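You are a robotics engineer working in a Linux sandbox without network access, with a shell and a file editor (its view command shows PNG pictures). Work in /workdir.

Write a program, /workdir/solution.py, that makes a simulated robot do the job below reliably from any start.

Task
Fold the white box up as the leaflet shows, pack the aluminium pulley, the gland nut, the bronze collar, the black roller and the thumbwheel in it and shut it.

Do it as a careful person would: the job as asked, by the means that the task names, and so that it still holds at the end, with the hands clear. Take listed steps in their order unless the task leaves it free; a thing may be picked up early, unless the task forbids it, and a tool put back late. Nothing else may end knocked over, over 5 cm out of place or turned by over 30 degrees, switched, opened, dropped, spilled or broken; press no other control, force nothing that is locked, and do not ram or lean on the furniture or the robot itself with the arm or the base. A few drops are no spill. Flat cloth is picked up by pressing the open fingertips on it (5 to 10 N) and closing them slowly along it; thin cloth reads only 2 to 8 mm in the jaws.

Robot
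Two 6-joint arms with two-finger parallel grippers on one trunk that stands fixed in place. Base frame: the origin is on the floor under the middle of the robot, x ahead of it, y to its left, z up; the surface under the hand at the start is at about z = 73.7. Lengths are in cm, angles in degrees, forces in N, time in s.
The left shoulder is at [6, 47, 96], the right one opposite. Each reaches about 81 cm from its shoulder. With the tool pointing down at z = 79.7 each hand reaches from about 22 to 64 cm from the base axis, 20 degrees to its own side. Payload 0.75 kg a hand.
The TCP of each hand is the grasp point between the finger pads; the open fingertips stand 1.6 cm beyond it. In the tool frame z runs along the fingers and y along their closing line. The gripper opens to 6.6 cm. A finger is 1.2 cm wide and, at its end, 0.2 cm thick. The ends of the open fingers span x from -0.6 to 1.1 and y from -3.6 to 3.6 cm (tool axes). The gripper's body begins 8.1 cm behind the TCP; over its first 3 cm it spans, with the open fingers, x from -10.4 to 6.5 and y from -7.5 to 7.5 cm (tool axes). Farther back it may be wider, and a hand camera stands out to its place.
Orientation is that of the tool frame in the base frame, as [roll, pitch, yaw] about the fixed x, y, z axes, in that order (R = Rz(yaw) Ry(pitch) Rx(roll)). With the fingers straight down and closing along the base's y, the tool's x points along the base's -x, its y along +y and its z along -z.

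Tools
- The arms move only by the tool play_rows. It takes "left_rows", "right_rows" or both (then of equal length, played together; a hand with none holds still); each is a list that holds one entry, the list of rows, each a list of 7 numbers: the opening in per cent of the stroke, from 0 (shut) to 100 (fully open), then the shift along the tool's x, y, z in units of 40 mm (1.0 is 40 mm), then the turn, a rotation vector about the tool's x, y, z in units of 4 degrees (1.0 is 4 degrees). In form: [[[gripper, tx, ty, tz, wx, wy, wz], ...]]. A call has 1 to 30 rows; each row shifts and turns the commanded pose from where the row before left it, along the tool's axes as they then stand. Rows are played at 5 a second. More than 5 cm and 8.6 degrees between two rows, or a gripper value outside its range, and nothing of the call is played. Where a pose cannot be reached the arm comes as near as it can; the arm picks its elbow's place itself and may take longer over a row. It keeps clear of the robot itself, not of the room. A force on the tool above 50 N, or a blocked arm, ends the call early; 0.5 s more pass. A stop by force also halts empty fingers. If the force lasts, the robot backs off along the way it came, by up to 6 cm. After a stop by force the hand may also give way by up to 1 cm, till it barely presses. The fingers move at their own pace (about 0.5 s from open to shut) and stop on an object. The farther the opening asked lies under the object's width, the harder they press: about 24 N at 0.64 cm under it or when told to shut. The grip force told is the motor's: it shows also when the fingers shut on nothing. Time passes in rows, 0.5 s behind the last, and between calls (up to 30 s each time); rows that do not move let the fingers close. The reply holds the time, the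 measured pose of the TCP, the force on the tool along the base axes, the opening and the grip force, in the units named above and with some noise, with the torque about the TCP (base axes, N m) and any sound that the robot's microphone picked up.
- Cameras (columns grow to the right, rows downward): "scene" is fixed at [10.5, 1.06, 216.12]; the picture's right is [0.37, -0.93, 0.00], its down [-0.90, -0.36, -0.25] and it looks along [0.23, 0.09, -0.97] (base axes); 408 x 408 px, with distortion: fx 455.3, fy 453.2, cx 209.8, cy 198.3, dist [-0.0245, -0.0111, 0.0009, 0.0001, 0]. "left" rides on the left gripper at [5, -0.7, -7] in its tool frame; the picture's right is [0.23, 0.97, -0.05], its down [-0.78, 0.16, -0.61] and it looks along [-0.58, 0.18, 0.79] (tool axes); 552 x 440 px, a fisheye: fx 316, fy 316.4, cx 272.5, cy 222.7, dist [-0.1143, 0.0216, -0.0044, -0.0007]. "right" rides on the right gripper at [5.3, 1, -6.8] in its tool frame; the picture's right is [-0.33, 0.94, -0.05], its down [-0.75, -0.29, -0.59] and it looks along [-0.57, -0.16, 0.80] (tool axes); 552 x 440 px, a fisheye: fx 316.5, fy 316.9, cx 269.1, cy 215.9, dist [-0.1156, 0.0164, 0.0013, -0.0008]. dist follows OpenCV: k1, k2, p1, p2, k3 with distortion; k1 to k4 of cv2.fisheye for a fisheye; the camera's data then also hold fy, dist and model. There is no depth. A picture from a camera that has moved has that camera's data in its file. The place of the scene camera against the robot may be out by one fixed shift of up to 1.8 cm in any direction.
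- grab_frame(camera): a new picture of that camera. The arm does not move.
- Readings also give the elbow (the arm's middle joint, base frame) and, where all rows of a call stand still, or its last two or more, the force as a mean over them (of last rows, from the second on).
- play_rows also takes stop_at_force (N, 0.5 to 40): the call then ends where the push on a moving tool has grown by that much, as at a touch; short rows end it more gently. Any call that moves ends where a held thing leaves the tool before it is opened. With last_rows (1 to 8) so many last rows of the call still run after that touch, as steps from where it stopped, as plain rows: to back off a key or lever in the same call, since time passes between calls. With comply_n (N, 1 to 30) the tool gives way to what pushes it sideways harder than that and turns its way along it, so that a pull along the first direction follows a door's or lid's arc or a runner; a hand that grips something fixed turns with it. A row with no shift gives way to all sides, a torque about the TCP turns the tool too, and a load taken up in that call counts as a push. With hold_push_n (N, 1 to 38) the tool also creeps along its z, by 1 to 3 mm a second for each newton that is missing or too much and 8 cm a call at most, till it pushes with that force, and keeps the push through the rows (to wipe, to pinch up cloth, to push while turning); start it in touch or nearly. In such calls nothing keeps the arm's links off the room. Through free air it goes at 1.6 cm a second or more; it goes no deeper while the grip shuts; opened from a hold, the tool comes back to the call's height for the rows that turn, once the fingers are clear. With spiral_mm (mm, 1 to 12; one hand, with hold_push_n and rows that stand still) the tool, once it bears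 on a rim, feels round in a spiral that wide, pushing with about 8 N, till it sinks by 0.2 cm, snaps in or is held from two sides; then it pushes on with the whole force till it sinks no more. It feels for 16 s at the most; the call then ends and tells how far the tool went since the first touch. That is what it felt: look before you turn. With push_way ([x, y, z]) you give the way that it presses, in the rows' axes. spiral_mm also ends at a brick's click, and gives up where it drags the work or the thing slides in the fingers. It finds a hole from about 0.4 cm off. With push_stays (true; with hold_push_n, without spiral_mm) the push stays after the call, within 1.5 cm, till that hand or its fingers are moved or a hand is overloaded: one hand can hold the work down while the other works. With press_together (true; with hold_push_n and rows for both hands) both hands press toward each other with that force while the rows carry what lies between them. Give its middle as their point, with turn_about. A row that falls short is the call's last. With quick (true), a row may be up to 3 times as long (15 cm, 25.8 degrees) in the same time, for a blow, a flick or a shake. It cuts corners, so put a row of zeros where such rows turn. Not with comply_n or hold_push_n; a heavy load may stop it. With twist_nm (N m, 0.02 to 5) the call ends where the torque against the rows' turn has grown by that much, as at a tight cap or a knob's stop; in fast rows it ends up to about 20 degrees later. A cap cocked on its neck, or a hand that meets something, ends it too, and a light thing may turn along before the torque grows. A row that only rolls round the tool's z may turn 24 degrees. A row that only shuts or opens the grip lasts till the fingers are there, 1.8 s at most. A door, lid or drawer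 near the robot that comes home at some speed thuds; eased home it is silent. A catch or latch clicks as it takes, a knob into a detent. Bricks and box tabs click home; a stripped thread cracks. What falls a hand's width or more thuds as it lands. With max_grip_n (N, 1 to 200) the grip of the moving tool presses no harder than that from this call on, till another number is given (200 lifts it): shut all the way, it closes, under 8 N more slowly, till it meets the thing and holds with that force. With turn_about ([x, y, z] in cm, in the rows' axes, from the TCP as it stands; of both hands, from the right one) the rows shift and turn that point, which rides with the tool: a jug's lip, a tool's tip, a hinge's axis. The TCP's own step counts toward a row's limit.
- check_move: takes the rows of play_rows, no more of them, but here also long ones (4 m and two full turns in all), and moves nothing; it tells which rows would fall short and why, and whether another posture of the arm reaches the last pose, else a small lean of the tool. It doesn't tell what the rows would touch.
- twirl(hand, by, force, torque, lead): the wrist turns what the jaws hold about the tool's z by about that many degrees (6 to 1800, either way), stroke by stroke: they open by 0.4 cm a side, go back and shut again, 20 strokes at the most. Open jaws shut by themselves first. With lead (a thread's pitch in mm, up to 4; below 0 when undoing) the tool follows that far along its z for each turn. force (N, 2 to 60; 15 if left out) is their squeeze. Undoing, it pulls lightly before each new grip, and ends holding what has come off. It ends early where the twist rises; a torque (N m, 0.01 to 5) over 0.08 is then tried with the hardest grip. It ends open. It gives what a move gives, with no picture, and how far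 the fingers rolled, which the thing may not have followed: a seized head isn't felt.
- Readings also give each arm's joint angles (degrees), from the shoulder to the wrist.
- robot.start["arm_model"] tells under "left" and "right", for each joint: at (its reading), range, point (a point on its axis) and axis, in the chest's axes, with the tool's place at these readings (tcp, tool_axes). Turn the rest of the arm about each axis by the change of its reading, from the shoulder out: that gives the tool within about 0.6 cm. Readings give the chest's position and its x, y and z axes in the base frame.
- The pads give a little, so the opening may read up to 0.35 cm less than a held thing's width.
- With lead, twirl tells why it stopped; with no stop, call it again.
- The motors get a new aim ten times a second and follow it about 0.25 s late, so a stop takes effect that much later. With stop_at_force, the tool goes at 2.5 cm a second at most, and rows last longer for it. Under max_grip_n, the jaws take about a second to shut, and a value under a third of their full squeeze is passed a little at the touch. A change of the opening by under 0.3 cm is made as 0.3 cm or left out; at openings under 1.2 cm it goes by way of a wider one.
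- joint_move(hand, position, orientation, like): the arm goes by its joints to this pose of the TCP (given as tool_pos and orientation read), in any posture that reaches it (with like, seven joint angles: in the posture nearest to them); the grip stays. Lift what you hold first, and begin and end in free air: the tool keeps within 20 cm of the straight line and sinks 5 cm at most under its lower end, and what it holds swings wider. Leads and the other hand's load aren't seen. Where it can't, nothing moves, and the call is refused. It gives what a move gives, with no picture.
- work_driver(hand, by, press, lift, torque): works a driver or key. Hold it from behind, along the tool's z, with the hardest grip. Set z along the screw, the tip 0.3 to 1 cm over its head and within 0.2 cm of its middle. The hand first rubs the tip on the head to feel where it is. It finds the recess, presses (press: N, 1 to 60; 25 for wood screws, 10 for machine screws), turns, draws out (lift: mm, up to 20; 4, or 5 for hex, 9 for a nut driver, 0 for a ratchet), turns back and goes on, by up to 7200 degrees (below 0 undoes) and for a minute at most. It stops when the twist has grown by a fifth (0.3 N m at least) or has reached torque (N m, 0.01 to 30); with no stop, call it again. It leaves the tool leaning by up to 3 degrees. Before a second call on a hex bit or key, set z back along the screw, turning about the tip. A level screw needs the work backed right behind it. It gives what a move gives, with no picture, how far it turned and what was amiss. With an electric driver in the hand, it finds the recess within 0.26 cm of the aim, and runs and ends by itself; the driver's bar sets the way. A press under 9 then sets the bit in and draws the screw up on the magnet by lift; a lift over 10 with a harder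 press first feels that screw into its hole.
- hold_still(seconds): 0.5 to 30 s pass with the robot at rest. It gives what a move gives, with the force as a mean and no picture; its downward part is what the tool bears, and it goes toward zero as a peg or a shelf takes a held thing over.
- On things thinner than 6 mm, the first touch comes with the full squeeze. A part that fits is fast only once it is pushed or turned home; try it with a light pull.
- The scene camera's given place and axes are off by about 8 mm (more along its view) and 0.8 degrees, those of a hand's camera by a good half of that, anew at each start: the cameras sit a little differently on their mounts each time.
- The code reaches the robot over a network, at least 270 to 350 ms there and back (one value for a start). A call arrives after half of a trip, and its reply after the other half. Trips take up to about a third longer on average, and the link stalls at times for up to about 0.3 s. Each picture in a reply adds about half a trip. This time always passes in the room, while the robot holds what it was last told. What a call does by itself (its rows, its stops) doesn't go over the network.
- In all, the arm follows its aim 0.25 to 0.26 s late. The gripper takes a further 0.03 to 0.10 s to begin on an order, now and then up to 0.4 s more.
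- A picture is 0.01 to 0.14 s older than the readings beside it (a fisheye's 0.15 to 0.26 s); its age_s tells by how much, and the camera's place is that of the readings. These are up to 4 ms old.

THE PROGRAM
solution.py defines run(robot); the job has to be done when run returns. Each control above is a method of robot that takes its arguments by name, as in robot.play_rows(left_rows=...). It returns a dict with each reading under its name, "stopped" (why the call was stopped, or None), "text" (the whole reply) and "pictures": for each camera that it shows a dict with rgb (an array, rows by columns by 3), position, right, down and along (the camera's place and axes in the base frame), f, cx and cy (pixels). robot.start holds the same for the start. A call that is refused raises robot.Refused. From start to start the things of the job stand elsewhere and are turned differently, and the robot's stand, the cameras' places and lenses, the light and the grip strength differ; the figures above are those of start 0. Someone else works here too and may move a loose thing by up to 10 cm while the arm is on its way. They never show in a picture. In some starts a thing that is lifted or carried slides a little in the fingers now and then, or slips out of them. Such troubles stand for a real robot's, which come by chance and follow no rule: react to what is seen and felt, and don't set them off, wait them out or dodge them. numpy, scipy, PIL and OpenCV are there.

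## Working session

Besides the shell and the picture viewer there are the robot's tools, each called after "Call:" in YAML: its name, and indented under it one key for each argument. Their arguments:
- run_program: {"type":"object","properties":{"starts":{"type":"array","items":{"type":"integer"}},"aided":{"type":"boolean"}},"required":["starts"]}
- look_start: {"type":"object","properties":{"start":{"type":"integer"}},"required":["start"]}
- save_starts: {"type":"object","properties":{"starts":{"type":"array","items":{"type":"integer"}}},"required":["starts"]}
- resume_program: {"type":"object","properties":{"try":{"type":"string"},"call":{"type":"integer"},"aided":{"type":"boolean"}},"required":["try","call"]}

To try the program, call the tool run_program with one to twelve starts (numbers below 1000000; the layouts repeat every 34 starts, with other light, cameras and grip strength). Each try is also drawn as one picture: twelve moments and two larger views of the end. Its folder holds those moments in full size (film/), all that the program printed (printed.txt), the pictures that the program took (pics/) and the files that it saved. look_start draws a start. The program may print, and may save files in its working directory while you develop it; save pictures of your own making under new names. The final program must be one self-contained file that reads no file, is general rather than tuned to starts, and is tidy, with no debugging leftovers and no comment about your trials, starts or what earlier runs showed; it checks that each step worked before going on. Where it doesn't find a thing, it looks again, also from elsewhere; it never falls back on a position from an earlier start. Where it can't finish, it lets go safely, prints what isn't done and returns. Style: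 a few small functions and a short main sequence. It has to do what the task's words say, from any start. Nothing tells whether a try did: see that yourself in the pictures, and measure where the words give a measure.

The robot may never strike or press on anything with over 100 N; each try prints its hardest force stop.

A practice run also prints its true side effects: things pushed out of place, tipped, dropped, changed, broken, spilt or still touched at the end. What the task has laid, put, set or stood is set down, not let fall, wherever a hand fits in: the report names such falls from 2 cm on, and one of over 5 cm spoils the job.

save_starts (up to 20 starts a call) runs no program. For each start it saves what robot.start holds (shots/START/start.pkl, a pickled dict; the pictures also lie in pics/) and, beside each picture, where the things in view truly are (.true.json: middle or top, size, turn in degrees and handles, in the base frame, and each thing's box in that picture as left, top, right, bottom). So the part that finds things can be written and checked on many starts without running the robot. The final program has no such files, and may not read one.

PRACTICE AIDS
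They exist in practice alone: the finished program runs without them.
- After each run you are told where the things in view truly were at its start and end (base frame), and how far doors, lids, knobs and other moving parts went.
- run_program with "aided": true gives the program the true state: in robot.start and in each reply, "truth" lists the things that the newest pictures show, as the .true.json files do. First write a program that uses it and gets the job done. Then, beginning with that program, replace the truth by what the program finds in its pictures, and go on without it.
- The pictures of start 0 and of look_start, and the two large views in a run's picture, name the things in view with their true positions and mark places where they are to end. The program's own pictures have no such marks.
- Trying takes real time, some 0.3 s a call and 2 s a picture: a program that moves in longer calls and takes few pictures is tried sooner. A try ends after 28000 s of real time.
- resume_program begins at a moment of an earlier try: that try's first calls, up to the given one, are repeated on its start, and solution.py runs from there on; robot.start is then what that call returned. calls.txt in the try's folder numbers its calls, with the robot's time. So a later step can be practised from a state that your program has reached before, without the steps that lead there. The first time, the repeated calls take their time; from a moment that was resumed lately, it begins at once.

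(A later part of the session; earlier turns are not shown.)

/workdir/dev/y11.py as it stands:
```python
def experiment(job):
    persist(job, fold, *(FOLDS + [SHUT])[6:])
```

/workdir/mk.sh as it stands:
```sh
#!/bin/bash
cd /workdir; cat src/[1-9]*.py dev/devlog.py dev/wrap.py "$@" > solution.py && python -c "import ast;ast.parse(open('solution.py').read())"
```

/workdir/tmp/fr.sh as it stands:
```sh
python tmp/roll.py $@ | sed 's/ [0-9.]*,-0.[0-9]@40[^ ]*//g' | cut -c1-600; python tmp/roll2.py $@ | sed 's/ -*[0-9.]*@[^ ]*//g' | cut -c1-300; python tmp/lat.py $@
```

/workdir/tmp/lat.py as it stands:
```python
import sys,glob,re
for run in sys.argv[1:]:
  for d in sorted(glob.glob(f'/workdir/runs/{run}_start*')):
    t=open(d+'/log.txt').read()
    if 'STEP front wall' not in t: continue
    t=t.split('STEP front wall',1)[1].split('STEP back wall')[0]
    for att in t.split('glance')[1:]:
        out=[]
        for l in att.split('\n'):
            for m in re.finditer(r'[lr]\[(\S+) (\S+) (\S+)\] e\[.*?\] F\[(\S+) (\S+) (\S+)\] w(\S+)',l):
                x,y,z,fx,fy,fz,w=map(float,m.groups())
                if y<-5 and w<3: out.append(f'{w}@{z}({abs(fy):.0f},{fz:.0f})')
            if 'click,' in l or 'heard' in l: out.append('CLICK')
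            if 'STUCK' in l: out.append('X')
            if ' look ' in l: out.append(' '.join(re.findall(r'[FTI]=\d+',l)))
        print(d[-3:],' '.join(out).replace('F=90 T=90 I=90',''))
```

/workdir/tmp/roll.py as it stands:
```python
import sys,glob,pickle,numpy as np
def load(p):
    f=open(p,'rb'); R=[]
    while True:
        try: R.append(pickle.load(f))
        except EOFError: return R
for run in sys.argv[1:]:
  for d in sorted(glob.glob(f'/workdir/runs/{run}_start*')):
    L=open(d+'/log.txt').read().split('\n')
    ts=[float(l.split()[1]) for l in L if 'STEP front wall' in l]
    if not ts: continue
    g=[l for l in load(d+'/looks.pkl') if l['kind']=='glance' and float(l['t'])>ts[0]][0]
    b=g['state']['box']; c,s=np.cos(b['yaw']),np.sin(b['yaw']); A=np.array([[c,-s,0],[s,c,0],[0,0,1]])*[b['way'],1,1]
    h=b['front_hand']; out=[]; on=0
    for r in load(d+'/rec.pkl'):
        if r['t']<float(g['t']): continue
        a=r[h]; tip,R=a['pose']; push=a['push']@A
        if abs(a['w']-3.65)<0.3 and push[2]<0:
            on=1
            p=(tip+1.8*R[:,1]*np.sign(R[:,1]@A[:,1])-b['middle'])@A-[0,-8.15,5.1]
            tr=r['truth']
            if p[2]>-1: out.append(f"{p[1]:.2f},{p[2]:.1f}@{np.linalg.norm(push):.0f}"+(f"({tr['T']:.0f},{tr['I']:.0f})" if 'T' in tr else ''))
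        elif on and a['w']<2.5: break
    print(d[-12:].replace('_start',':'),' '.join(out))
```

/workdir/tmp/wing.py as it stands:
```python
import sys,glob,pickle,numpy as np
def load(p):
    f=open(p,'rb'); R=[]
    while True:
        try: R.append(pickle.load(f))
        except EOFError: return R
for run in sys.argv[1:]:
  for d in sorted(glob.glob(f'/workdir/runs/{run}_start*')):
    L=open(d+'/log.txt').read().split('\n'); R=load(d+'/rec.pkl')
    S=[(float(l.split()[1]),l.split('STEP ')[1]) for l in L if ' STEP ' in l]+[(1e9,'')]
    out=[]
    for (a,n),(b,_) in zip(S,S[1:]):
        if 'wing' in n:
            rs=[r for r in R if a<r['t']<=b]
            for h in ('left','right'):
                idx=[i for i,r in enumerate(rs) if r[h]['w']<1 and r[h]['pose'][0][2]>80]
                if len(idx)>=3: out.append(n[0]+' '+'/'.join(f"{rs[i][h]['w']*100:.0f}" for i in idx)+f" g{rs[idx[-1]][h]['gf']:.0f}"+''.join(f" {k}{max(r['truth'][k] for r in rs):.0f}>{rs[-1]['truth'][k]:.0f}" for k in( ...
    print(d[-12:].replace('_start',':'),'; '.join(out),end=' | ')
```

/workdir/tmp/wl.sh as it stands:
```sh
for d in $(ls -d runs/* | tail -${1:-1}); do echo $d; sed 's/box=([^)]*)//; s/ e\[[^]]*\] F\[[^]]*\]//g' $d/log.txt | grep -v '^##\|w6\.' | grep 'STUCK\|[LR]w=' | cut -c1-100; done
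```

```bash
cd /workdir; bash tmp/wl.sh 2; python tmp/wing.py 106 107
```

```text
runs/106_start164
1049 l[6.9 16.6 14.2] w0.3 Fl=-9 Lid=28 Rw=139  
1056 l[6.7 17.6 13.6] w0.4 Fl=-22 Lid=25 Rw=145 
1060 l[9.8 15.6 14.8] w3.3 Fl=0 Lid=26 Rw=85 
   STUCK the far wing has not been folded far enough
1100 l[10.0 16.9 13.8] w0.2 Lid=34 Rw=79 
1107 l[7.2 19.2 12.5] w0.3 Fl=-24 Lid=27 Rw=150 
1116 l[9.9 17.1 13.7] w3.3 Fl=-5 Lid=25 Rw=90  
1191 l[-7.6 18.4 13.0] w0.2 Fl=-16 Lid=23 Lw=141  
1198 l[-7.2 19.3 12.5] w0.3 Fl=-29 Lid=19 Lw=152 
1202 l[-9.8 17.5 13.9] w3.3 Fl=-4 Lid=23 Lw=90  
runs/107_start188
813 l[12.9 18.3 13.3] w0.2 Rw=0 B=36 
820 l[7.0 16.7 14.1] w0.2 Fl=-11 Lid=26 Rw=140 
826 l[6.6 17.4 13.6] w0.3 Fl=-30 Rw=153  
869 l[-12.8 18.8 12.9] w0.2 Lw=1 
876 l[-7.3 17.3 13.8] w0.2 Fl=-14 Lw=141 Lid=23  Rbe=86 
883 l[-7.0 18.1 13.4] w0.3 Fl=-28 Lw=153 Lid=22  
887 l[-9.7 16.3 14.6] w3.3 Fl=0 Lw=90 Lid=24  
106:164 f 19/26/43/22/30/30 g20 Rw150>90; n 21/22/27 g20 Lw152>90 | 107:188 f 19/23/27 g21 Rw153>90; n 23/23/27 g21 Lw153>90 | 
```

```bash
cd /workdir; python mky.py dev/y11.py 'front wall' 101:179 101:181 101:183
```

```text
(no output)
```

Call:
resume_program:
  try: "101_start179"
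  call: 346
  aided: true

```text
start 179: the program ran to its end; ended at 1267 s after 320 calls; force stops 4, the hardest at 50 N; side effects: none; picture: runs/108_start179/film.png
truly, at the start (base frame, cm): white box middle [40.4, -12.7, 73.2], turned 38.0 degrees; aluminium pulley middle [34.2, -41.2, 74.0], turned 29.0 degrees; white box inside top [40.3, -12.5, 73.4], turned 38.0 degrees; gland nut middle [26.8, -31.2, 74.0], turned 52.0 degrees; bronze collar middle [46.9, 26.7, 74.1], turned 14.0 degrees; black roller middle [55.9, -37.6, 74.0], turned -174.0 degrees; thumbwheel middle [58.3, 26.7, 73.9], turned -105.0 degrees; white box right lid wing middle [36.4, 11.2, 73.2], turned to 0.0 degrees (shut 90.0, open 0.0); white box lid middle [27.4, 3.7, 73.2], turned to -0.0 degrees (shut 90.0, open 0.0); white box back wall middle [33.7, -4.3, 73.2], turned to -0.0 degrees (shut 90.0, open 0.0); white box right back ear middle [43.7, 3.6, 73.2], turned to 0.0 degrees (shut 90.0, open 0.0); white box lid flap middle [21.4, 11.4, 73.2], turned to 0.0 degrees (shut 90.0, open 0.0); white box right side middle [50.4, -4.8, 73.2], turned to 0.0 degrees (shut 90.0, open 0.0); white box left lid wing middle [18.1, -3.2, 73.2], turned to 0.0 degrees (shut 90.0, open 0.0); white box left back ear middle [23.8, -12.2, 73.2], turned to 0.0 degrees (shut 90.0, open 0.0); white box left front ear middle [37.1, -29.0, 73.2], turned to -0.0 degrees (shut 90.0, open 0.0)
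truly, at the end (base frame, cm): white box middle [33.2, -3.5, 73.2], turned -12.0 degrees; aluminium pulley middle [34.2, -41.2, 74.0], turned 29.0 degrees; white box inside top [33.2, -3.4, 73.4], turned -12.0 degrees; gland nut middle [27.1, -46.2, 74.0], turned 19.0 degrees; bronze collar middle [57.7, 35.9, 74.1], turned 29.0 degrees; black roller middle [65.3, -40.4, 74.0], turned -164.0 degrees; thumbwheel middle [58.3, 26.7, 73.9], turned -105.0 degrees; white box lid flap middle [39.4, 26.1, 77.1], turned to 5.9 degrees (shut 90.0, open 0.0); white box left lid wing middle [26.1, 19.5, 75.2], turned to 1.3 degrees (shut 90.0, open 0.0); white box wall top middle [30.8, -14.7, 77.5], turned to 36.6 degrees (shut 90.0, open 0.0); white box lid middle [37.4, 16.8, 75.1], turned to 6.0 degrees (shut 90.0, open 0.0); white box inner wall middle [31.3, -12.4, 78.6], turned to 75.5 degrees (shut 90.0, open 0.0); white box front wall middle [31.2, -13.1, 75.2], turned to 50.0 degrees (shut 90.0, open 0.0); white box right front ear middle [38.6, -12.8, 75.7], turned to 87.6 degrees (shut 90.0, open 0.0)
truly, parts that move: white box right lid wing turns from 90 (shut) to 0 (open) degrees: 0 at the start, 0 to 1.4 on the way, 1.3 at the end; white box lid turns from 90 (shut) to 0 (open) degrees: -0 at the start, -0.2 to 7 on the way, 6 at the end; white box back wall turns from 90 (shut) to 0 (open) degrees: -0 at the start, -2.7 to 25.6 on the way, 4.8 at the end; white box right back ear turns from 90 (shut) to 0 (open) degrees: 0 at the start, -71.2 to 159.9 on the way, 81.5 at the end; white box lid flap turns from 90 (shut) to 0 (open) degrees: 0 at the start, 0 to 6 on the way, 5.9 at the end; white box right side turns from 90 (shut) to 0 (open) degrees: 0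 at the start, 0 to 159.6 on the way, 90.4 at the end; white box left lid wing turns from 90 (shut) to 0 (open) degrees: 0 at the start, 0 to 1.4 on the way, 1.3 at the end; white box left back ear turns from 90 (shut) to 0 (open) degrees: 0 at the start, -78.4 to 160.6 on the way, 83.1 at the end
('the tabs of the inner wall have not clicked home')
<run_path>.Stuck: the tabs of the inner wall have not clicked home
```

Call:
resume_program:
  try: "101_start181"
  call: 291
  aided: true

```text
start 181: the program ran to its end; ended at 733 s after 76 calls; force stops 0; side effects: none; picture: runs/109_start181/film.png
truly, at the start (base frame, cm): white box middle [44.0, 2.5, 73.7], turned 0.0 degrees; aluminium pulley middle [47.5, 42.4, 74.5], turned 138.0 degrees; white box inside top [44.0, 2.7, 73.9], turned 0.0 degrees; gland nut middle [54.0, 37.8, 74.5], turned -105.0 degrees; bronze collar middle [40.6, -35.8, 74.6], turned -86.0 degrees; black roller middle [67.3, -23.8, 74.5], turned -90.0 degrees; thumbwheel middle [28.8, -24.9, 74.4], turned 105.0 degrees; white box left back ear middle [31.2, 13.1, 73.7], turned to 0.0 degrees (shut 90.0, open 0.0); white box left side middle [31.2, 2.4, 73.7], turned to 0.0 degrees (shut 90.0, open 0.0); white box back wall middle [43.9, 13.3, 73.7], turned to -0.0 degrees (shut 90.0, open 0.0); white box left lid wing middle [32.2, 23.7, 73.7], turned to 0.0 degrees (shut 90.0, open 0.0); white box lid middle [43.8, 23.5, 73.7], turned to 0.0 degrees (shut 90.0, open 0.0); white box left front ear middle [31.3, -8.3, 73.7], turned to -0.0 degrees (shut 90.0, open 0.0); white box inner wall middle [44.1, -13.9, 73.7], turned to -0.0 degrees (shut 90.0, open 0.0); white box wall top middle [44.1, -11.1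, 73.7], turned to -0.0 degrees (shut 90.0, open 0.0); white box front wall middle [44.0, -8.2, 73.7], turned to -0.0 degrees (shut 90.0, open 0.0)
truly, at the end (base frame, cm): white box middle [35.5, -1.2, 73.7], turned -2.0 degrees; aluminium pulley middle [47.5, 42.4, 74.5], turned 138.0 degrees; white box inside top [35.5, -1.0, 73.9], turned -2.0 degrees; gland nut middle [61.1, 44.2, 74.5], turned -127.0 degrees; bronze collar middle [40.6, -35.8, 74.6], turned -86.0 degrees; black roller middle [67.3, -23.8, 74.5], turned -90.0 degrees; thumbwheel middle [39.6, -43.9, 74.4], turned -11.0 degrees; white box lid flap middle [36.5, 29.5, 73.7], turned to 0.1 degrees (shut 90.0, open 0.0); white box left lid wing middle [24.6, 20.5, 73.7], turned to 0.1 degrees (shut 90.0, open 0.0); white box lid middle [36.2, 19.7, 73.7], turned to -0.1 degrees (shut 90.0, open 0.0); white box wall top middle [35.3, -9.0, 78.8], turned to 90.8 degrees (shut 90.0, open 0.0)
truly, parts that move: white box left back ear turns from 90 (shut) to 0 (open) degrees: 0 at the start, -75.3 to 158.9 on the way, 85 at the end; white box left side turns from 90 (shut) to 0 (open) degrees: 0 at the start, 0 to 160.3 on the way, 90.4 at the end; white box back wall turns from 90 (shut) to 0 (open) degrees: -0 at the start, -1.2 to 0.8 on the way, 0.1 at the end; white box left lid wing turns from 90 (shut) to 0 (open) degrees: 0 at the start, 0 to 0.1 on the way, 0.1 at the end; white box lid turns from 90 (shut) to 0 (open) degrees: 0 at the start, -0.1 to 1.2 on the way, -0.1 at the end; white box left front ear turns from 90 (shut) to 0 (open) degrees: -0 at the start, -75.3 to 158.5 on the way, 89.6 at the end; white box inner wall turns from 90 (shut) to 0 (open) degrees: -0 at the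 start, -0 to 109.7 on the way, 88.4 at the end; white box wall top turns from 90 (shut) to 0 (open) degrees: -0 at the start, -0.3 to 99.3 on the way, 90.8 at the end
```

Call:
resume_program:
  try: "101_start183"
  call: 316
  aided: true

```text
start 183: the program ran to its end; ended at 1173 s after 310 calls; force stops 7, the hardest at 50 N; side effects: none; picture: runs/110_start183/film.png
truly, at the start (base frame, cm): white box middle [44.9, -10.0, 73.6], turned 39.0 degrees; aluminium pulley middle [37.9, -31.2, 74.4], turned -178.0 degrees; white box inside top [44.8, -9.9, 73.8], turned 39.0 degrees; gland nut middle [52.5, 29.3, 74.4], turned 178.0 degrees; bronze collar middle [45.8, 37.3, 74.5], turned 93.0 degrees; black roller middle [72.0, -25.5, 74.4], turned -6.0 degrees; thumbwheel middle [66.5, -38.7, 74.3], turned -38.0 degrees; white box left front ear middle [41.7, -26.4, 73.6], turned to -0.0 degrees (shut 90.0, open 0.0); white box left side middle [34.9, -18.0, 73.6], turned to 0.0 degrees (shut 90.0, open 0.0); white box front wall middle [51.6, -18.4, 73.6], turned to -0.0 degrees (shut 90.0, open 0.0); white box wall top middle [53.4, -20.7, 73.6], turned to -0.0 degrees (shut 90.0, open 0.0); white box inner wall middle [55.1, -22.9, 73.6], turned to -0.0 degrees (shut 90.0, open 0.0); white box lid middle [31.8, 6.3, 73.6], turned to 0.0 degrees (shut 90.0, open 0.0); white box lid flap middle [25.8, 13.9, 73.6], turned to 0.0 degrees (shut 90.0, open 0.0); white box right lid wing middle [40.8, 13.8, 73.6], turned to 0.0 degrees (shut 90.0, open 0.0); white box left back ear middle [28.3, -9.6, 73.6], turned to 0.0 degrees (shut 90.0, open 0.0)
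truly, at the end (base frame, cm): white box middle [40.3, -1.9, 73.6], turned 20.0 degrees; aluminium pulley middle [40.3, -44.1, 74.4], turned 101.0 degrees; white box inside top [40.3, -1.7, 73.8], turned 20.0 degrees; gland nut middle [59.7, 34.2, 74.4], turned -162.0 degrees; bronze collar middle [45.8, 37.3, 74.5], turned 93.0 degrees; black roller middle [72.0, -25.5, 74.4], turned -6.0 degrees; thumbwheel middle [66.5, -38.7, 74.3], turned -38.0 degrees; white box lid flap middle [30.0, 27.0, 73.6], turned to 0.0 degrees (shut 90.0, open 0.0); white box lid middle [33.3, 17.8, 73.6], turned to -0.2 degrees (shut 90.0, open 0.0); white box right lid wing middle [44.2, 22.1, 73.6], turned to 0.1 degrees (shut 90.0, open 0.0); white box inner wall middle [43.7, -11.4, 80.6], turned to 4.0 degrees (shut 90.0, open 0.0); white box left lid wing middle [22.2, 14.2, 73.6], turned to -0.0 degrees (shut 90.0, open 0.0); white box left front ear middle [36.3, -11.7, 76.1], turned to 88.6 degrees (shut 90.0, open 0.0); white box wall top middle [44.1, -12.4, 78.0], turned to 56.8 degrees (shut 90.0, open 0.0)
truly, parts that move: white box left front ear turns from 90 (shut) to 0 (open) degrees: -0 at the start, -77.9 to 160.9 on the way, 88.6 at the end; white box left side turns from 90 (shut) to 0 (open) degrees: 0 at the start, 0 to 160.9 on the way, 91.9 at the end; white box front wall turns from 90 (shut) to 0 (open) degrees: -0 at the start, -2.3 to 90.6 on the way, 52 at the end; white box wall top turns from 90 (shut) to 0 (open) degrees: -0 at the start, -0.2 to 96.8 on the way, 56.8 at the end; white box inner wall turns from 90 (shut) to 0 (open) degrees: -0 at the start, -0 to 14.2 on the way, 4 at the end; white box lid turns from 90 (shut) to 0 (open) degrees: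 0 at the start, -0.2 to 2.1 on the way, -0.2 at the end; white box lid flap turns from 90 (shut) to 0 (open) degrees: 0 at the start, 0 to 0.1 on the way, 0 at the end; white box right lid wing turns from 90 (shut) to 0 (open) degrees: 0 at the start, 0 to 0.1 on the way, 0.1 at the end
on the tool passed its limit at 50 N (the readings are from after the stop); the commanded pose is now the measured one
```

```bash
cd /workdir; bash tmp/fr.sh 108 109 110; grep -h 'STUCK' runs/10[89]*/log.txt runs/110*/log.txt
```

```text
108:179 -0.01,1.0@4(3,2) 0.01,0.9@5(3,2) 0.04,0.9@6(4,2) 0.03,0.9@7(4,2) -0.03,0.5@9(3,2) -0.02,0.5@12(3,2) -0.02,0.5@14(3,2) -0.00,1.1@5(4,2) 0.00,1.0@6(4,2) 0.01,0.9@7(4,2) -0.04,0.5@9(3,2) -0.03,0.5@12(3,2) 0.06,1.3@5(4,2) 0.06,1.1@6(5,2) 0.03,0.8@7(5,2) -0.01,0.8@9(4,2) 0.15,1.6@5(6,3) 0.17,1.4@6(7,3) 0.15,1.3@7(7,3) 0.13,1.3@9(7,3) 0.10,1.2@11(7,3) 0.27,1.3@4(40,2) 0.32,1.3@5(40,2) 0.72,1.0@7(44,2) 1.07,0.8@8(52,2) 1.16,0.6@8(59,3) 1.15,0.5@12(66,4) 1.07,0.2@15(79,4) 1.01,-0.1@18(94,5) 0.55,-0.1@18(96,5) 0.54,-0.1@22(96,5) 0.51,-0.1@26(96,5) 0.50,-0.1@29(96,5) 0.46,-0.1@32(96,5) 0.45,-0.1
109:181 -0.18,1.1@4(9,4) -0.15,1.1@5(10,4) -0.18,1.0@5(11,4) -0.17,1.1@6(10,4) -0.04,1.3@5(12,5) 0.05,1.2@5(14,6) 0.08,1.2@7(15,7) 0.09,1.2@8(16,7) 0.03,1.5@5(12,6) 0.12,1.5@5(14,7) 0.05,1.2@7(15,8) -0.06,1.5@5(10,5) -0.02,1.5@5(10,5) 0.04,1.5@6(12,6) 0.15,1.2@4(36,5) 0.39,1.1@5(38,5) 0.71,0.9@7(51,5) 0.91,0.7@8(63,7) 0.96,0.5@8(67,8) 1.03,0.4@12(75,10) 1.03,0.1@15(86,10) 1.03,-0.1@15(94,12) 1.03,-0.2@18(98,13) 1.03,-0.2@22(99,14) 1.01,-0.2@26(99,14) 1.00,-0.3@29(99,16) 0.98,-0.3@32(99,19) 0.97,-0.3@36(99,21)
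110:183 -0.11,1.0@4(6,2) -0.13,1.0@5(6,2) -0.13,1.0@5(6,2) -0.14,1.0@6(6,2) -0.05,1.2@5(8,2) -0.03,1.1@5(9,2) -0.03,1.1@6(9,2) 0.03,1.4@5(9,3) 0.04,1.3@5(9,3) 0.04,1.3@6(9,3) 0.18,1.6@5(11,5) 0.23,1.5@6(12,6) 0.23,1.5@7(13,6) 0.18,1.3@9(12,6) 0.33,1.3@4(41,2) 0.54,1.3@5(41,2) 1.01,1.1@7(48,3) 1.31,0.8@8(58,4) 1.34,0.6@8(65,5) 1.36,0.4@11(74,6) 1.24,-0.0@15(88,7) 0.80,-0.0@15(94,7) 0.71,-0.1@18(95,7) 0.61,-0.1@22(95,7) 0.60,-0.1@26(95,7) 0.58,-0.1@29(95,7) 0.54,-0.1@32(96,7) 0.53,-0.1@36(96,7) 1.10,-0.1@11(94,11) 1.55,-0.1@19(95,7) 0.38,1.2@4(58,2) 0.56,1.2@5(62,2) 0.93,1.0@7(69,3) 1.22,0.7@8(7
108:179 w0.5(57,126) w0.5(57,126) w0.5(57,126) w0.5(57,126) w0.5(57,126) w0.5(57,126) w0.4(58,126)
109:181 w2.0(87,77) w1.1(70,107) w0.8(70,110) w1.5(74,107) w1.4(77,104) w1.4(80,101) w1.3(80,100)
110:183
179 X F=56 T=50 I=3
179 X F=57 T=48 I=4
179 X F=58 T=37 I=13
179 X F=52 T=90 I=90
179 X 0.5@30.7(1,-3) F=50 T=30 I=59 0.0@3.2(4,-5) F=50 T=30 I=59 F=50 T=30 I=59
179 2.8@1.1(5,4) 0.8@1.0(20,-6) 1.4@1.0(23,-9) 1.4@0.6(15,8) 1.4@0.4(8,8) 0.0@9.0(1,-6) X F=29 T=14 I=140
179 2.7@1.3(11,6) 0.8@1.1(10,-4) 1.4@1.1(17,-6) 1.4@0.7(8,8) 1.4@0.4(10,7) 1.4@0.1(5,7) 0.0@9.0(1,-7) X
181 2.0@1.5(19,-11) 1.1@1.5(21,-9) 0.8@1.5(31,-11) 1.5@1.3(29,-6) 1.4@0.8(8,9) 1.3@0.3(1,7) CLICK 0.0@8.9(2,-5) 0.0@30.7(1,4) 
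183 X F=56 T=50 I=2
183 X F=56 T=49 I=8
183 X F=59 T=48 I=4
183 X F=58 T=55
183 X F=57 T=54 I=0
183 X F=51 T=68
183 X
   STUCK stopped in row 10 (right hand): the force on the tool passed its limit at 50 N (the readings are from after the stop); the commanded pose is now the measured one
   STUCK stopped in row 10 (right hand): the force on the tool passed its limit at 50 N (the readings are from after the stop); the commanded pose is now the measured one
   STUCK stopped in row 10 (right hand): the force on the tool passed its limit at 50 N (the readings are from after the stop); the commanded pose is now the measured one
   STUCK stopped in row 4 (right hand): the force on the tool passed its limit at 50 N (the readings are from after the stop); the commanded pose is now the measured one
   STUCK stopped in row 4 (right hand): the arm was blocked; the commanded pose is now the measured one
   STUCK the tabs of the inner wall have not clicked home
   STUCK the tabs of the inner wall have not clicked home
   STUCK stopped in row 3 (right hand): the force on the tool passed its limit at 50 N (the readings are from after the stop); the commanded pose is now the measured one
   STUCK stopped in row 4 (right hand): the force on the tool passed its limit at 50 N (the readings are from after the stop); the commanded pose is now the measured one
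   STUCK stopped in row 3 (right hand): the force on the tool passed its limit at 50 N (the readings are from after the stop); the commanded pose is now the measured one
   STUCK stopped in row 4 (right hand): the force on the tool passed its limit at 50 N (the readings are from after the stop); the commanded pose is now the measured one
   STUCK stopped in row 3 (right hand): the force on the tool passed its limit at 50 N (the readings are from after the stop); the commanded pose is now the measured one
   STUCK stopped in row 3 (right hand): the force on the tool passed its limit at 50 N (the readings are from after the stop); the commanded pose is now the measured one
   STUCK stopped in row 3 (right hand): the force on the tool passed its limit at 50 N (the readings are from after the stop); the commanded pose is now the measured one
```

```bash
cd /workdir; diff bak/src_073/5fold.py src/5fold.py; sed 's/box=([^)]*)//' runs/108_start179/log.txt | awk '/STUCK/{n++} n<1{print} n==1&&/STUCK/{print}' | tail -32 | cut -c1-200
```

```text
6a7,8
> # The lowest of these that works is used, since with a long lever the inner wall gives way before the wall's top bends.
> ROLL_HEIGHTS = (1.07, 1.33, 1.58, 1.85)
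177,179c179,186
< def roll_pose(box, angle, force):
<     """The inner finger on the inner wall, at an angle from the upright round the place where the wall's top will be."""
<     radius = np.interp(angle, [-115, -90, -65, -35, 0, 105, 132, 152], [6.6, 3.9, 2.3, 1.5, 1.3, 1.3, 2.85, 4.85])
---
> def roll_pose(box, angle, force, near=1.3):
>     """The inner finger on the inner wall, at an angle from the upright round the place where the wall's top will be.
> 
>     Up to the upright it rides on the rising wall; from there it keeps as near to the top as it has come.
>     """
>     along = WALL_TOP[2] * cosd(min(angle, 0))
>     radius = np.sqrt(along ** 2 + near * (near + 2 * WALL_TOP[2])) - along
>     radius = np.interp(angle, [105, 132, 152], [radius, 2.85, 4.85])
189c196
<     return waypoint(box, [0, -7.8, z], -Z, -X, grip, push=-force * Y - down * Z)
---
>     return waypoint(box, [0, -8.1 if grip else -7.8, z], -Z, -X, grip, push=-force * Y - down * Z)
197,198c204,208
< def roll_wall_top(job):
<     """Work the fingertip round the wall's narrow top, with more force where it makes little headway. Tells if it got round."""
---
> def work_round_top(job, height):
>     """Work the fingertip from a height round the wall's narrow top, with more force where it makes little headway.
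> 
>     Tells whether that height gave it enough of a lever.
>     """
200,201c210,211
<     push_round(job, hand, functools.partial(roll_pose, box), [-115, 0], 5)
<     force, angle = 8, -90
---
>     force, angle, near = 8, -90, max(1.2, height - 0.15)
>     against_holder(job, hand, [roll_pose(box, 0, 2, height)] * 2 + [roll_pose(box, 12, 6, near)])
206,207c216,218
<         too_straight = angle < np.interp(force, [12, 15, 34], [-90, 12, 35])
<         if too_straight or angle > (90 if force < 20 else 105):
---
>         if angle < np.interp(force, [8, 12, 18, 40], [-5, 11, 19, 35]):
>             return False
>         if angle > 105:
209,211c220,228
<         force = min(force + 3.5 * (angle - before < 10), 34)
<         against_holder(job, hand, [roll_pose(box, angle + 8, force)])
<     return angle > 86
---
>         force = min(force + 3.5 * (angle - before < 10), 40)
>         against_holder(job, hand, [roll_pose(box, angle + 8, force, near)])
>     return angle > 60
> 
> 
> def roll_wall_top(job):
>     """Stand the front wall up and try ever longer levers on its top. Tells if the finger got round."""
>     push_round(job, job.box.front_hand, functools.partial(roll_pose, job.box, near=ROLL_HEIGHTS[0]), [-115, 0], 5)
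>     return any(work_round_top(job, height) for height in ROLL_HEIGHTS)
225c242
<     """Raise the front wall till the inner wall hangs over the ears, with the inner finger on it."""
---
>     """Raise the front wall and roll the inner wall down over the ears."""
228,233d244
<     if sum(box.fold[name] for name in FRONT) > 120:
<         outer = Arc(box, hand, 'front wall', 0, 5.1, 35, depth=1.6)
<         job.hands.play({hand: [outer.at(15, 5, 9), outer.at(15, 5), outer.behind(35)]})
<         force = push_round(job, hand, outer.behind, [35, 65, 86], 2)
<         job.hands.play({hand: [waypoint(box, [0, -8.4, 3.5], leaning(Y, 35), -X, g, -Y, force * Y) for g in (85, 70, 55, 55)]})
<         return
242a254,264
>     push_round(job, hand, functools.partial(roll_pose, box), [115, 132, 141, 146, 150], 11)
> 
> 
> def straddle_front_wall(job):
>     """Stand a front wall that has sprung open up again, and keep the outer finger on it while the inner one goes down."""
>     box, hand = job.box, job.box.front_hand
>     outer = Arc(box, hand, 'front wall', 0, 5.1, 35, depth=1.6)
>     job.hands.play({hand: [outer.at(15, 5, 9), outer.at(15, 5), outer.behind(35)]})
>     force = min(push_round(job, hand, outer.behind, [35, 65, 86], 2), 6)
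>     against_holder(job, hand, [waypoint(box, [0, -8.35, z], leaning(Y, tilt), -X, grip, -Y, force * Y - down * Z)
>                                for z, tilt, grip, down in [(4.3, 35, 100, 0), *[(4.3, 35, 42, 0)] * 5, (3.5, 0, 42, 8), (1.5, 0, 42, 6)]])
253c275
<         if arm.width < 1:
---
>         if arm.width < 0.87:
255,256c277,279
<     against_holder(job, hand, [latch_pose(box, 1.4, 0, 14)] + [latch_pose(box, 1.4, 19, 14, 3)] * 4)
<     for z, force, down in ((1.1, 14, 9), (0.8, 13, 10), (0.5, 10, 9)):
---
>     firm = np.clip(force, 14, 20)
>     against_holder(job, hand, [latch_pose(box, 1.4, 0, firm)] + [latch_pose(box, 1.4, 19, firm, 3)] * 4)
>     for z, force, down in ((1.1, firm, 9), (0.8, firm - 1, 10), (0.5, 10, 9)):
271,272c294,297
<         stand_front_wall(job, attempt)
<         push_round(job, hand, functools.partial(roll_pose, job.box), [115, 132, 141, 146, 150], 11)
---
>         if sum(job.box.fold[name] for name in FRONT) > 120:
>             straddle_front_wall(job)
>         else:
>             stand_front_wall(job, attempt)
316c341
<         return on_panel(box, name, 13 * out + (25.3 + up) * Y, -Y * cosd(27) - out * sind(27), -out, grip, {name: angle})
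---
>         return on_panel(box, name, 12.8 * out + (25.25 + up) * Y, -Y * cosd(27) - out * sind(27), -out, grip, {name: angle})
320a346,351
> def roll_wing(job, name, attempt):
>     """A wing that prises the fingers apart lags behind them, and would come down on the side wall when the lid is shut."""
>     if max(job.hands.follow(job.box.lid_hand, wing_path(job.box, name))) > 0.35 + 0.1 * attempt:
>         raise Stuck(f'the {name} has not been folded far enough')
> 
> 
393c424
<     *[Step(wing, True, pressing(0, -2.5), wing_path, None, {wing: 90}) for wing in ('far wing', 'near wing')],
---
>     *[Step(wing, True, pressing(0, -2.5), wing_path, roll_wing, {wing: 90}) for wing in ('far wing', 'near wing')],
758 r[0.1 -9.3 5.7] e[0.07 0.03 -0.01] F[-6 -10 6] w3.5 I=3 T=6 Rfe=90 
759 r[0.2 -9.2 5.5] e[0.22 -0.16 -0.17] F[-7 -11 5] w3.5 T=7 
760  
761 r[0.3 -9.3 5.4] e[0.38 -0.24 -0.27] F[-0 -6 5] w3.5  
762  
764 r[0.1 -11.7 7.0] e[0.12 -0.08 -0.16] F[-2 -2 -8] w6.5 I=2 Lfe=89 T=2 Rfe=89 F=83 
766 r[-0.0 -9.3 7.0] e[-0.08 0.18 0.00] F[-7 -10 4] w6.5 I=9 Lfe=90 T=11  Rfe=90 F=90 
767 r[0.2 -7.8 5.9] e[0.16 0.00 0.12] F[-7 -8 8] w6.6 I=13 T=34 Rfe=92 F=91 
769 r[0.2 -6.7 3.7] e[0.15 0.22 0.10] F[-7 -5 7] w6.6 T=73 Rfe=94 F=90 
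773 r[-0.0 -15.5 1.2] e[-0.02 0.08 -0.09] F[2 1 4] w3.7 I=2 Lfe=86 T=35 Ls=89 Rfe=85 F=52 
777 r[-0.0 -9.1 5.3] e[-0.13 0.52 0.20] F[-7 -7 5] w3.7 Lfe=89 T=40 Ls=88 Rfe=89 F=84 
778 F=85 
779 r[-0.0 -8.6 5.1] e[-0.10 0.34 0.00] F[-6 -6 7] w3.7 Lfe=90 T=44 F=88 
780 r[-0.0 -8.3 4.8] e[-0.10 0.39 0.06] F[-6 -5 9] w3.7 T=52 Rfe=91 F=90 
781 r[0.0 -8.2 4.7] e[-0.05 0.34 0.17] F[-5 -3 12] w3.8 I=3 T=59 
782 I=4 T=66 Rfe=90 
783 r[0.0 -8.3 4.3] e[-0.03 0.19 0.02] F[-5 -1 13] w3.8 Lfe=89 T=79 Rfe=89 F=87 
784 r[0.0 -8.3 4.0] e[0.00 0.11 -0.13] F[0 3 14] w3.8 I=5 T=94 Ls=89 F=86 
786 r[-0.0 -8.9 4.2] e[0.06 -0.32 0.21] F[-7 -3 12] w3.8 T=96 Ls=90 F=81 
787  
788  
789  
790  
791  
792 r[-0.0 -9.1 4.2] e[0.10 -0.49 0.26] F[-14 -2 30] w4.0 F=80 
793 T=97 
794  
795  
796  
797  
800 l[-0.4 5.0 0.5] e[-0.01 -0.21 0.02] F[1 -1 0] w3.3 r[0.3 -8.8 4.7] e[0.44 -0.86 1.83] F[7 5 2] w3.7 I=4 T=94  F=82 stopped in row 10 (right hand): the force on the tool passed its limit at 50 N (t
   STUCK stopped in row 10 (right hand): the force on the tool passed its limit at 50 N (the readings are from after the stop); the commanded pose is now the measured one
```

```bash
cd /workdir; cat tmp/roll.py tmp/roll2.py; sed 's/box=([^)]*)//' runs/110_start183/log.txt | awk '/STUCK/{n++} n<1{print} n==1&&/STUCK/{print}' | tail -22 | cut -c1-200
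```

```text
import sys,glob,pickle,numpy as np
def load(p):
    f=open(p,'rb'); R=[]
    while True:
        try: R.append(pickle.load(f))
        except EOFError: return R
for run in sys.argv[1:]:
  for d in sorted(glob.glob(f'/workdir/runs/{run}_start*')):
    L=open(d+'/log.txt').read().split('\n')
    ts=[float(l.split()[1]) for l in L if 'STEP front wall' in l]
    if not ts: continue
    g=[l for l in load(d+'/looks.pkl') if l['kind']=='glance' and float(l['t'])>ts[0]][0]
    b=g['state']['box']; c,s=np.cos(b['yaw']),np.sin(b['yaw']); A=np.array([[c,-s,0],[s,c,0],[0,0,1]])*[b['way'],1,1]
    h=b['front_hand']; out=[]; on=0
    for r in load(d+'/rec.pkl'):
        if r['t']<float(g['t']): continue
        a=r[h]; tip,R=a['pose']; push=a['push']@A
        if abs(a['w']-3.65)<0.3 and push[2]<0:
            on=1
            p=(tip+1.8*R[:,1]*np.sign(R[:,1]@A[:,1])-b['middle'])@A-[0,-8.15,5.1]
            tr=r['truth']
            if p[2]>-1: out.append(f"{p[1]:.2f},{p[2]:.1f}@{np.linalg.norm(push):.0f}"+(f"({tr['T']:.0f},{tr['I']:.0f})" if 'T' in tr else ''))
        elif on and a['w']<2.5: break
    print(d[-12:].replace('_start',':'),' '.join(out))
import sys,glob,pickle,numpy as np
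def load(p):
    f=open(p,'rb'); R=[]
    while True:
        try: R.append(pickle.load(f))
        except EOFError: return R
for run in sys.argv[1:]:
  for d in sorted(glob.glob(f'/workdir/runs/{run}_start*')):
    L=open(d+'/log.txt').read().split('\n')
    ts=[float(l.split()[1]) for l in L if 'STEP front wall' in l]
    if not ts: continue
    g=[l for l in load(d+'/looks.pkl') if l['kind']=='glance' and float(l['t'])>ts[0]][0]
    b=g['state']['box']; c,s=np.cos(b['yaw']),np.sin(b['yaw']); A=np.array([[c,-s,0],[s,c,0],[0,0,1]])*[b['way'],1,1]
    h=b['front_hand']; out=[]; on=0
    for r in load(d+'/rec.pkl'):
        if r['t']<float(g['t']): continue
        a=r[h]; tip,R=a['pose']; push=a['push']@A
        if abs(a['w']-3.65)<0.3 and push[2]<0:
            on=1
            p=(tip+1.8*R[:,1]*np.sign(R[:,1]@A[:,1])-b['middle'])@A-[0,-8.15,5.1]
            tr=r['truth']
            if p[2]<0.3: out.append(f"{p[2]:.1f}@{np.linalg.norm(push):.0f}"+(f"({tr['T']:.0f},{tr['I']:.0f})" if 'T' in tr else ''))
        elif on and a['w']<2.5:
            out.append(f"w{a['w']:.1f}({r['truth']['T']:.0f},{r['truth']['I']:.0f})"); on=2
        elif on==2: break
    print(d[-12:].replace('_start',':'),' '.join(out))
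729 r[-0.1 -9.2 5.3] e[-0.17 0.44 0.19] F[-6 -6 4] w3.7 T=41 Lfe=89 F=85  Ls=88 Rfe=89 
731 r[-0.1 -9.0 5.4] e[-0.15 0.41 0.14] F[-5 -8 3] w3.7 F=87 
732 r[-0.1 -8.5 5.2] e[-0.15 0.44 0.12] F[-6 -6 6] w3.7 I=3 T=48 Lfe=90 F=90  Rfe=90 
733 r[-0.1 -8.2 4.9] e[-0.16 0.46 0.09] F[-6 -6 9] w3.7 I=4 T=58 
734 r[-0.1 -8.2 4.7] e[-0.13 0.35 0.18] F[-7 -4 10] w3.7 I=5 T=65 
735 r[-0.1 -8.1 4.4] e[-0.15 0.34 0.07] F[-4 -0 12] w3.8 I=6 T=74 F=89 
736 r[-0.1 -8.3 4.1] e[-0.10 0.17 -0.13] F[-3 -0 10] w3.8 I=7 T=88 Lfe=89 F=87 Ls=89 Rfe=89 
737 r[-0.1 -8.8 4.2] e[-0.05 -0.26 0.14] F[-4 -2 6] w3.7 T=94 F=82 Ls=90 
738 T=95 F=81 
739 r[-0.1 -9.0 4.2] e[0.01 -0.42 0.23] F[-8 -3 12] w3.8 F=80 
740  
742  
743 T=96 
744  
745 r[-0.1 -9.2 4.2] e[0.05 -0.81 0.39] F[-15 -6 39] w3.9 I=8 
746 T=95  
747  
748  
749 I=9  
752 l[0.3 4.9 0.3] e[0.25 0.15 -0.13] F[-1 2 26] w3.3 r[0.4 -8.7 4.6] e[0.59 -0.83 1.78] F[-19 -23 37] w3.6 I=11 T=94 Lfe=98 F=81  Ls=91 Rfe=98 
753 r[0.3 -8.5 4.7] e[0.48 -0.82 2.70] F[6 6 2] w3.7 I=7 T=95 Lfe=90 F=86  Ls=92 Rfe=90 stopped in row 3 (right hand): the force on the tool passed its limit at 50 N (the readings are from after the s
   STUCK stopped in row 3 (right hand): the force on the tool passed its limit at 50 N (the readings are from after the stop); the commanded pose is now the measured one
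```

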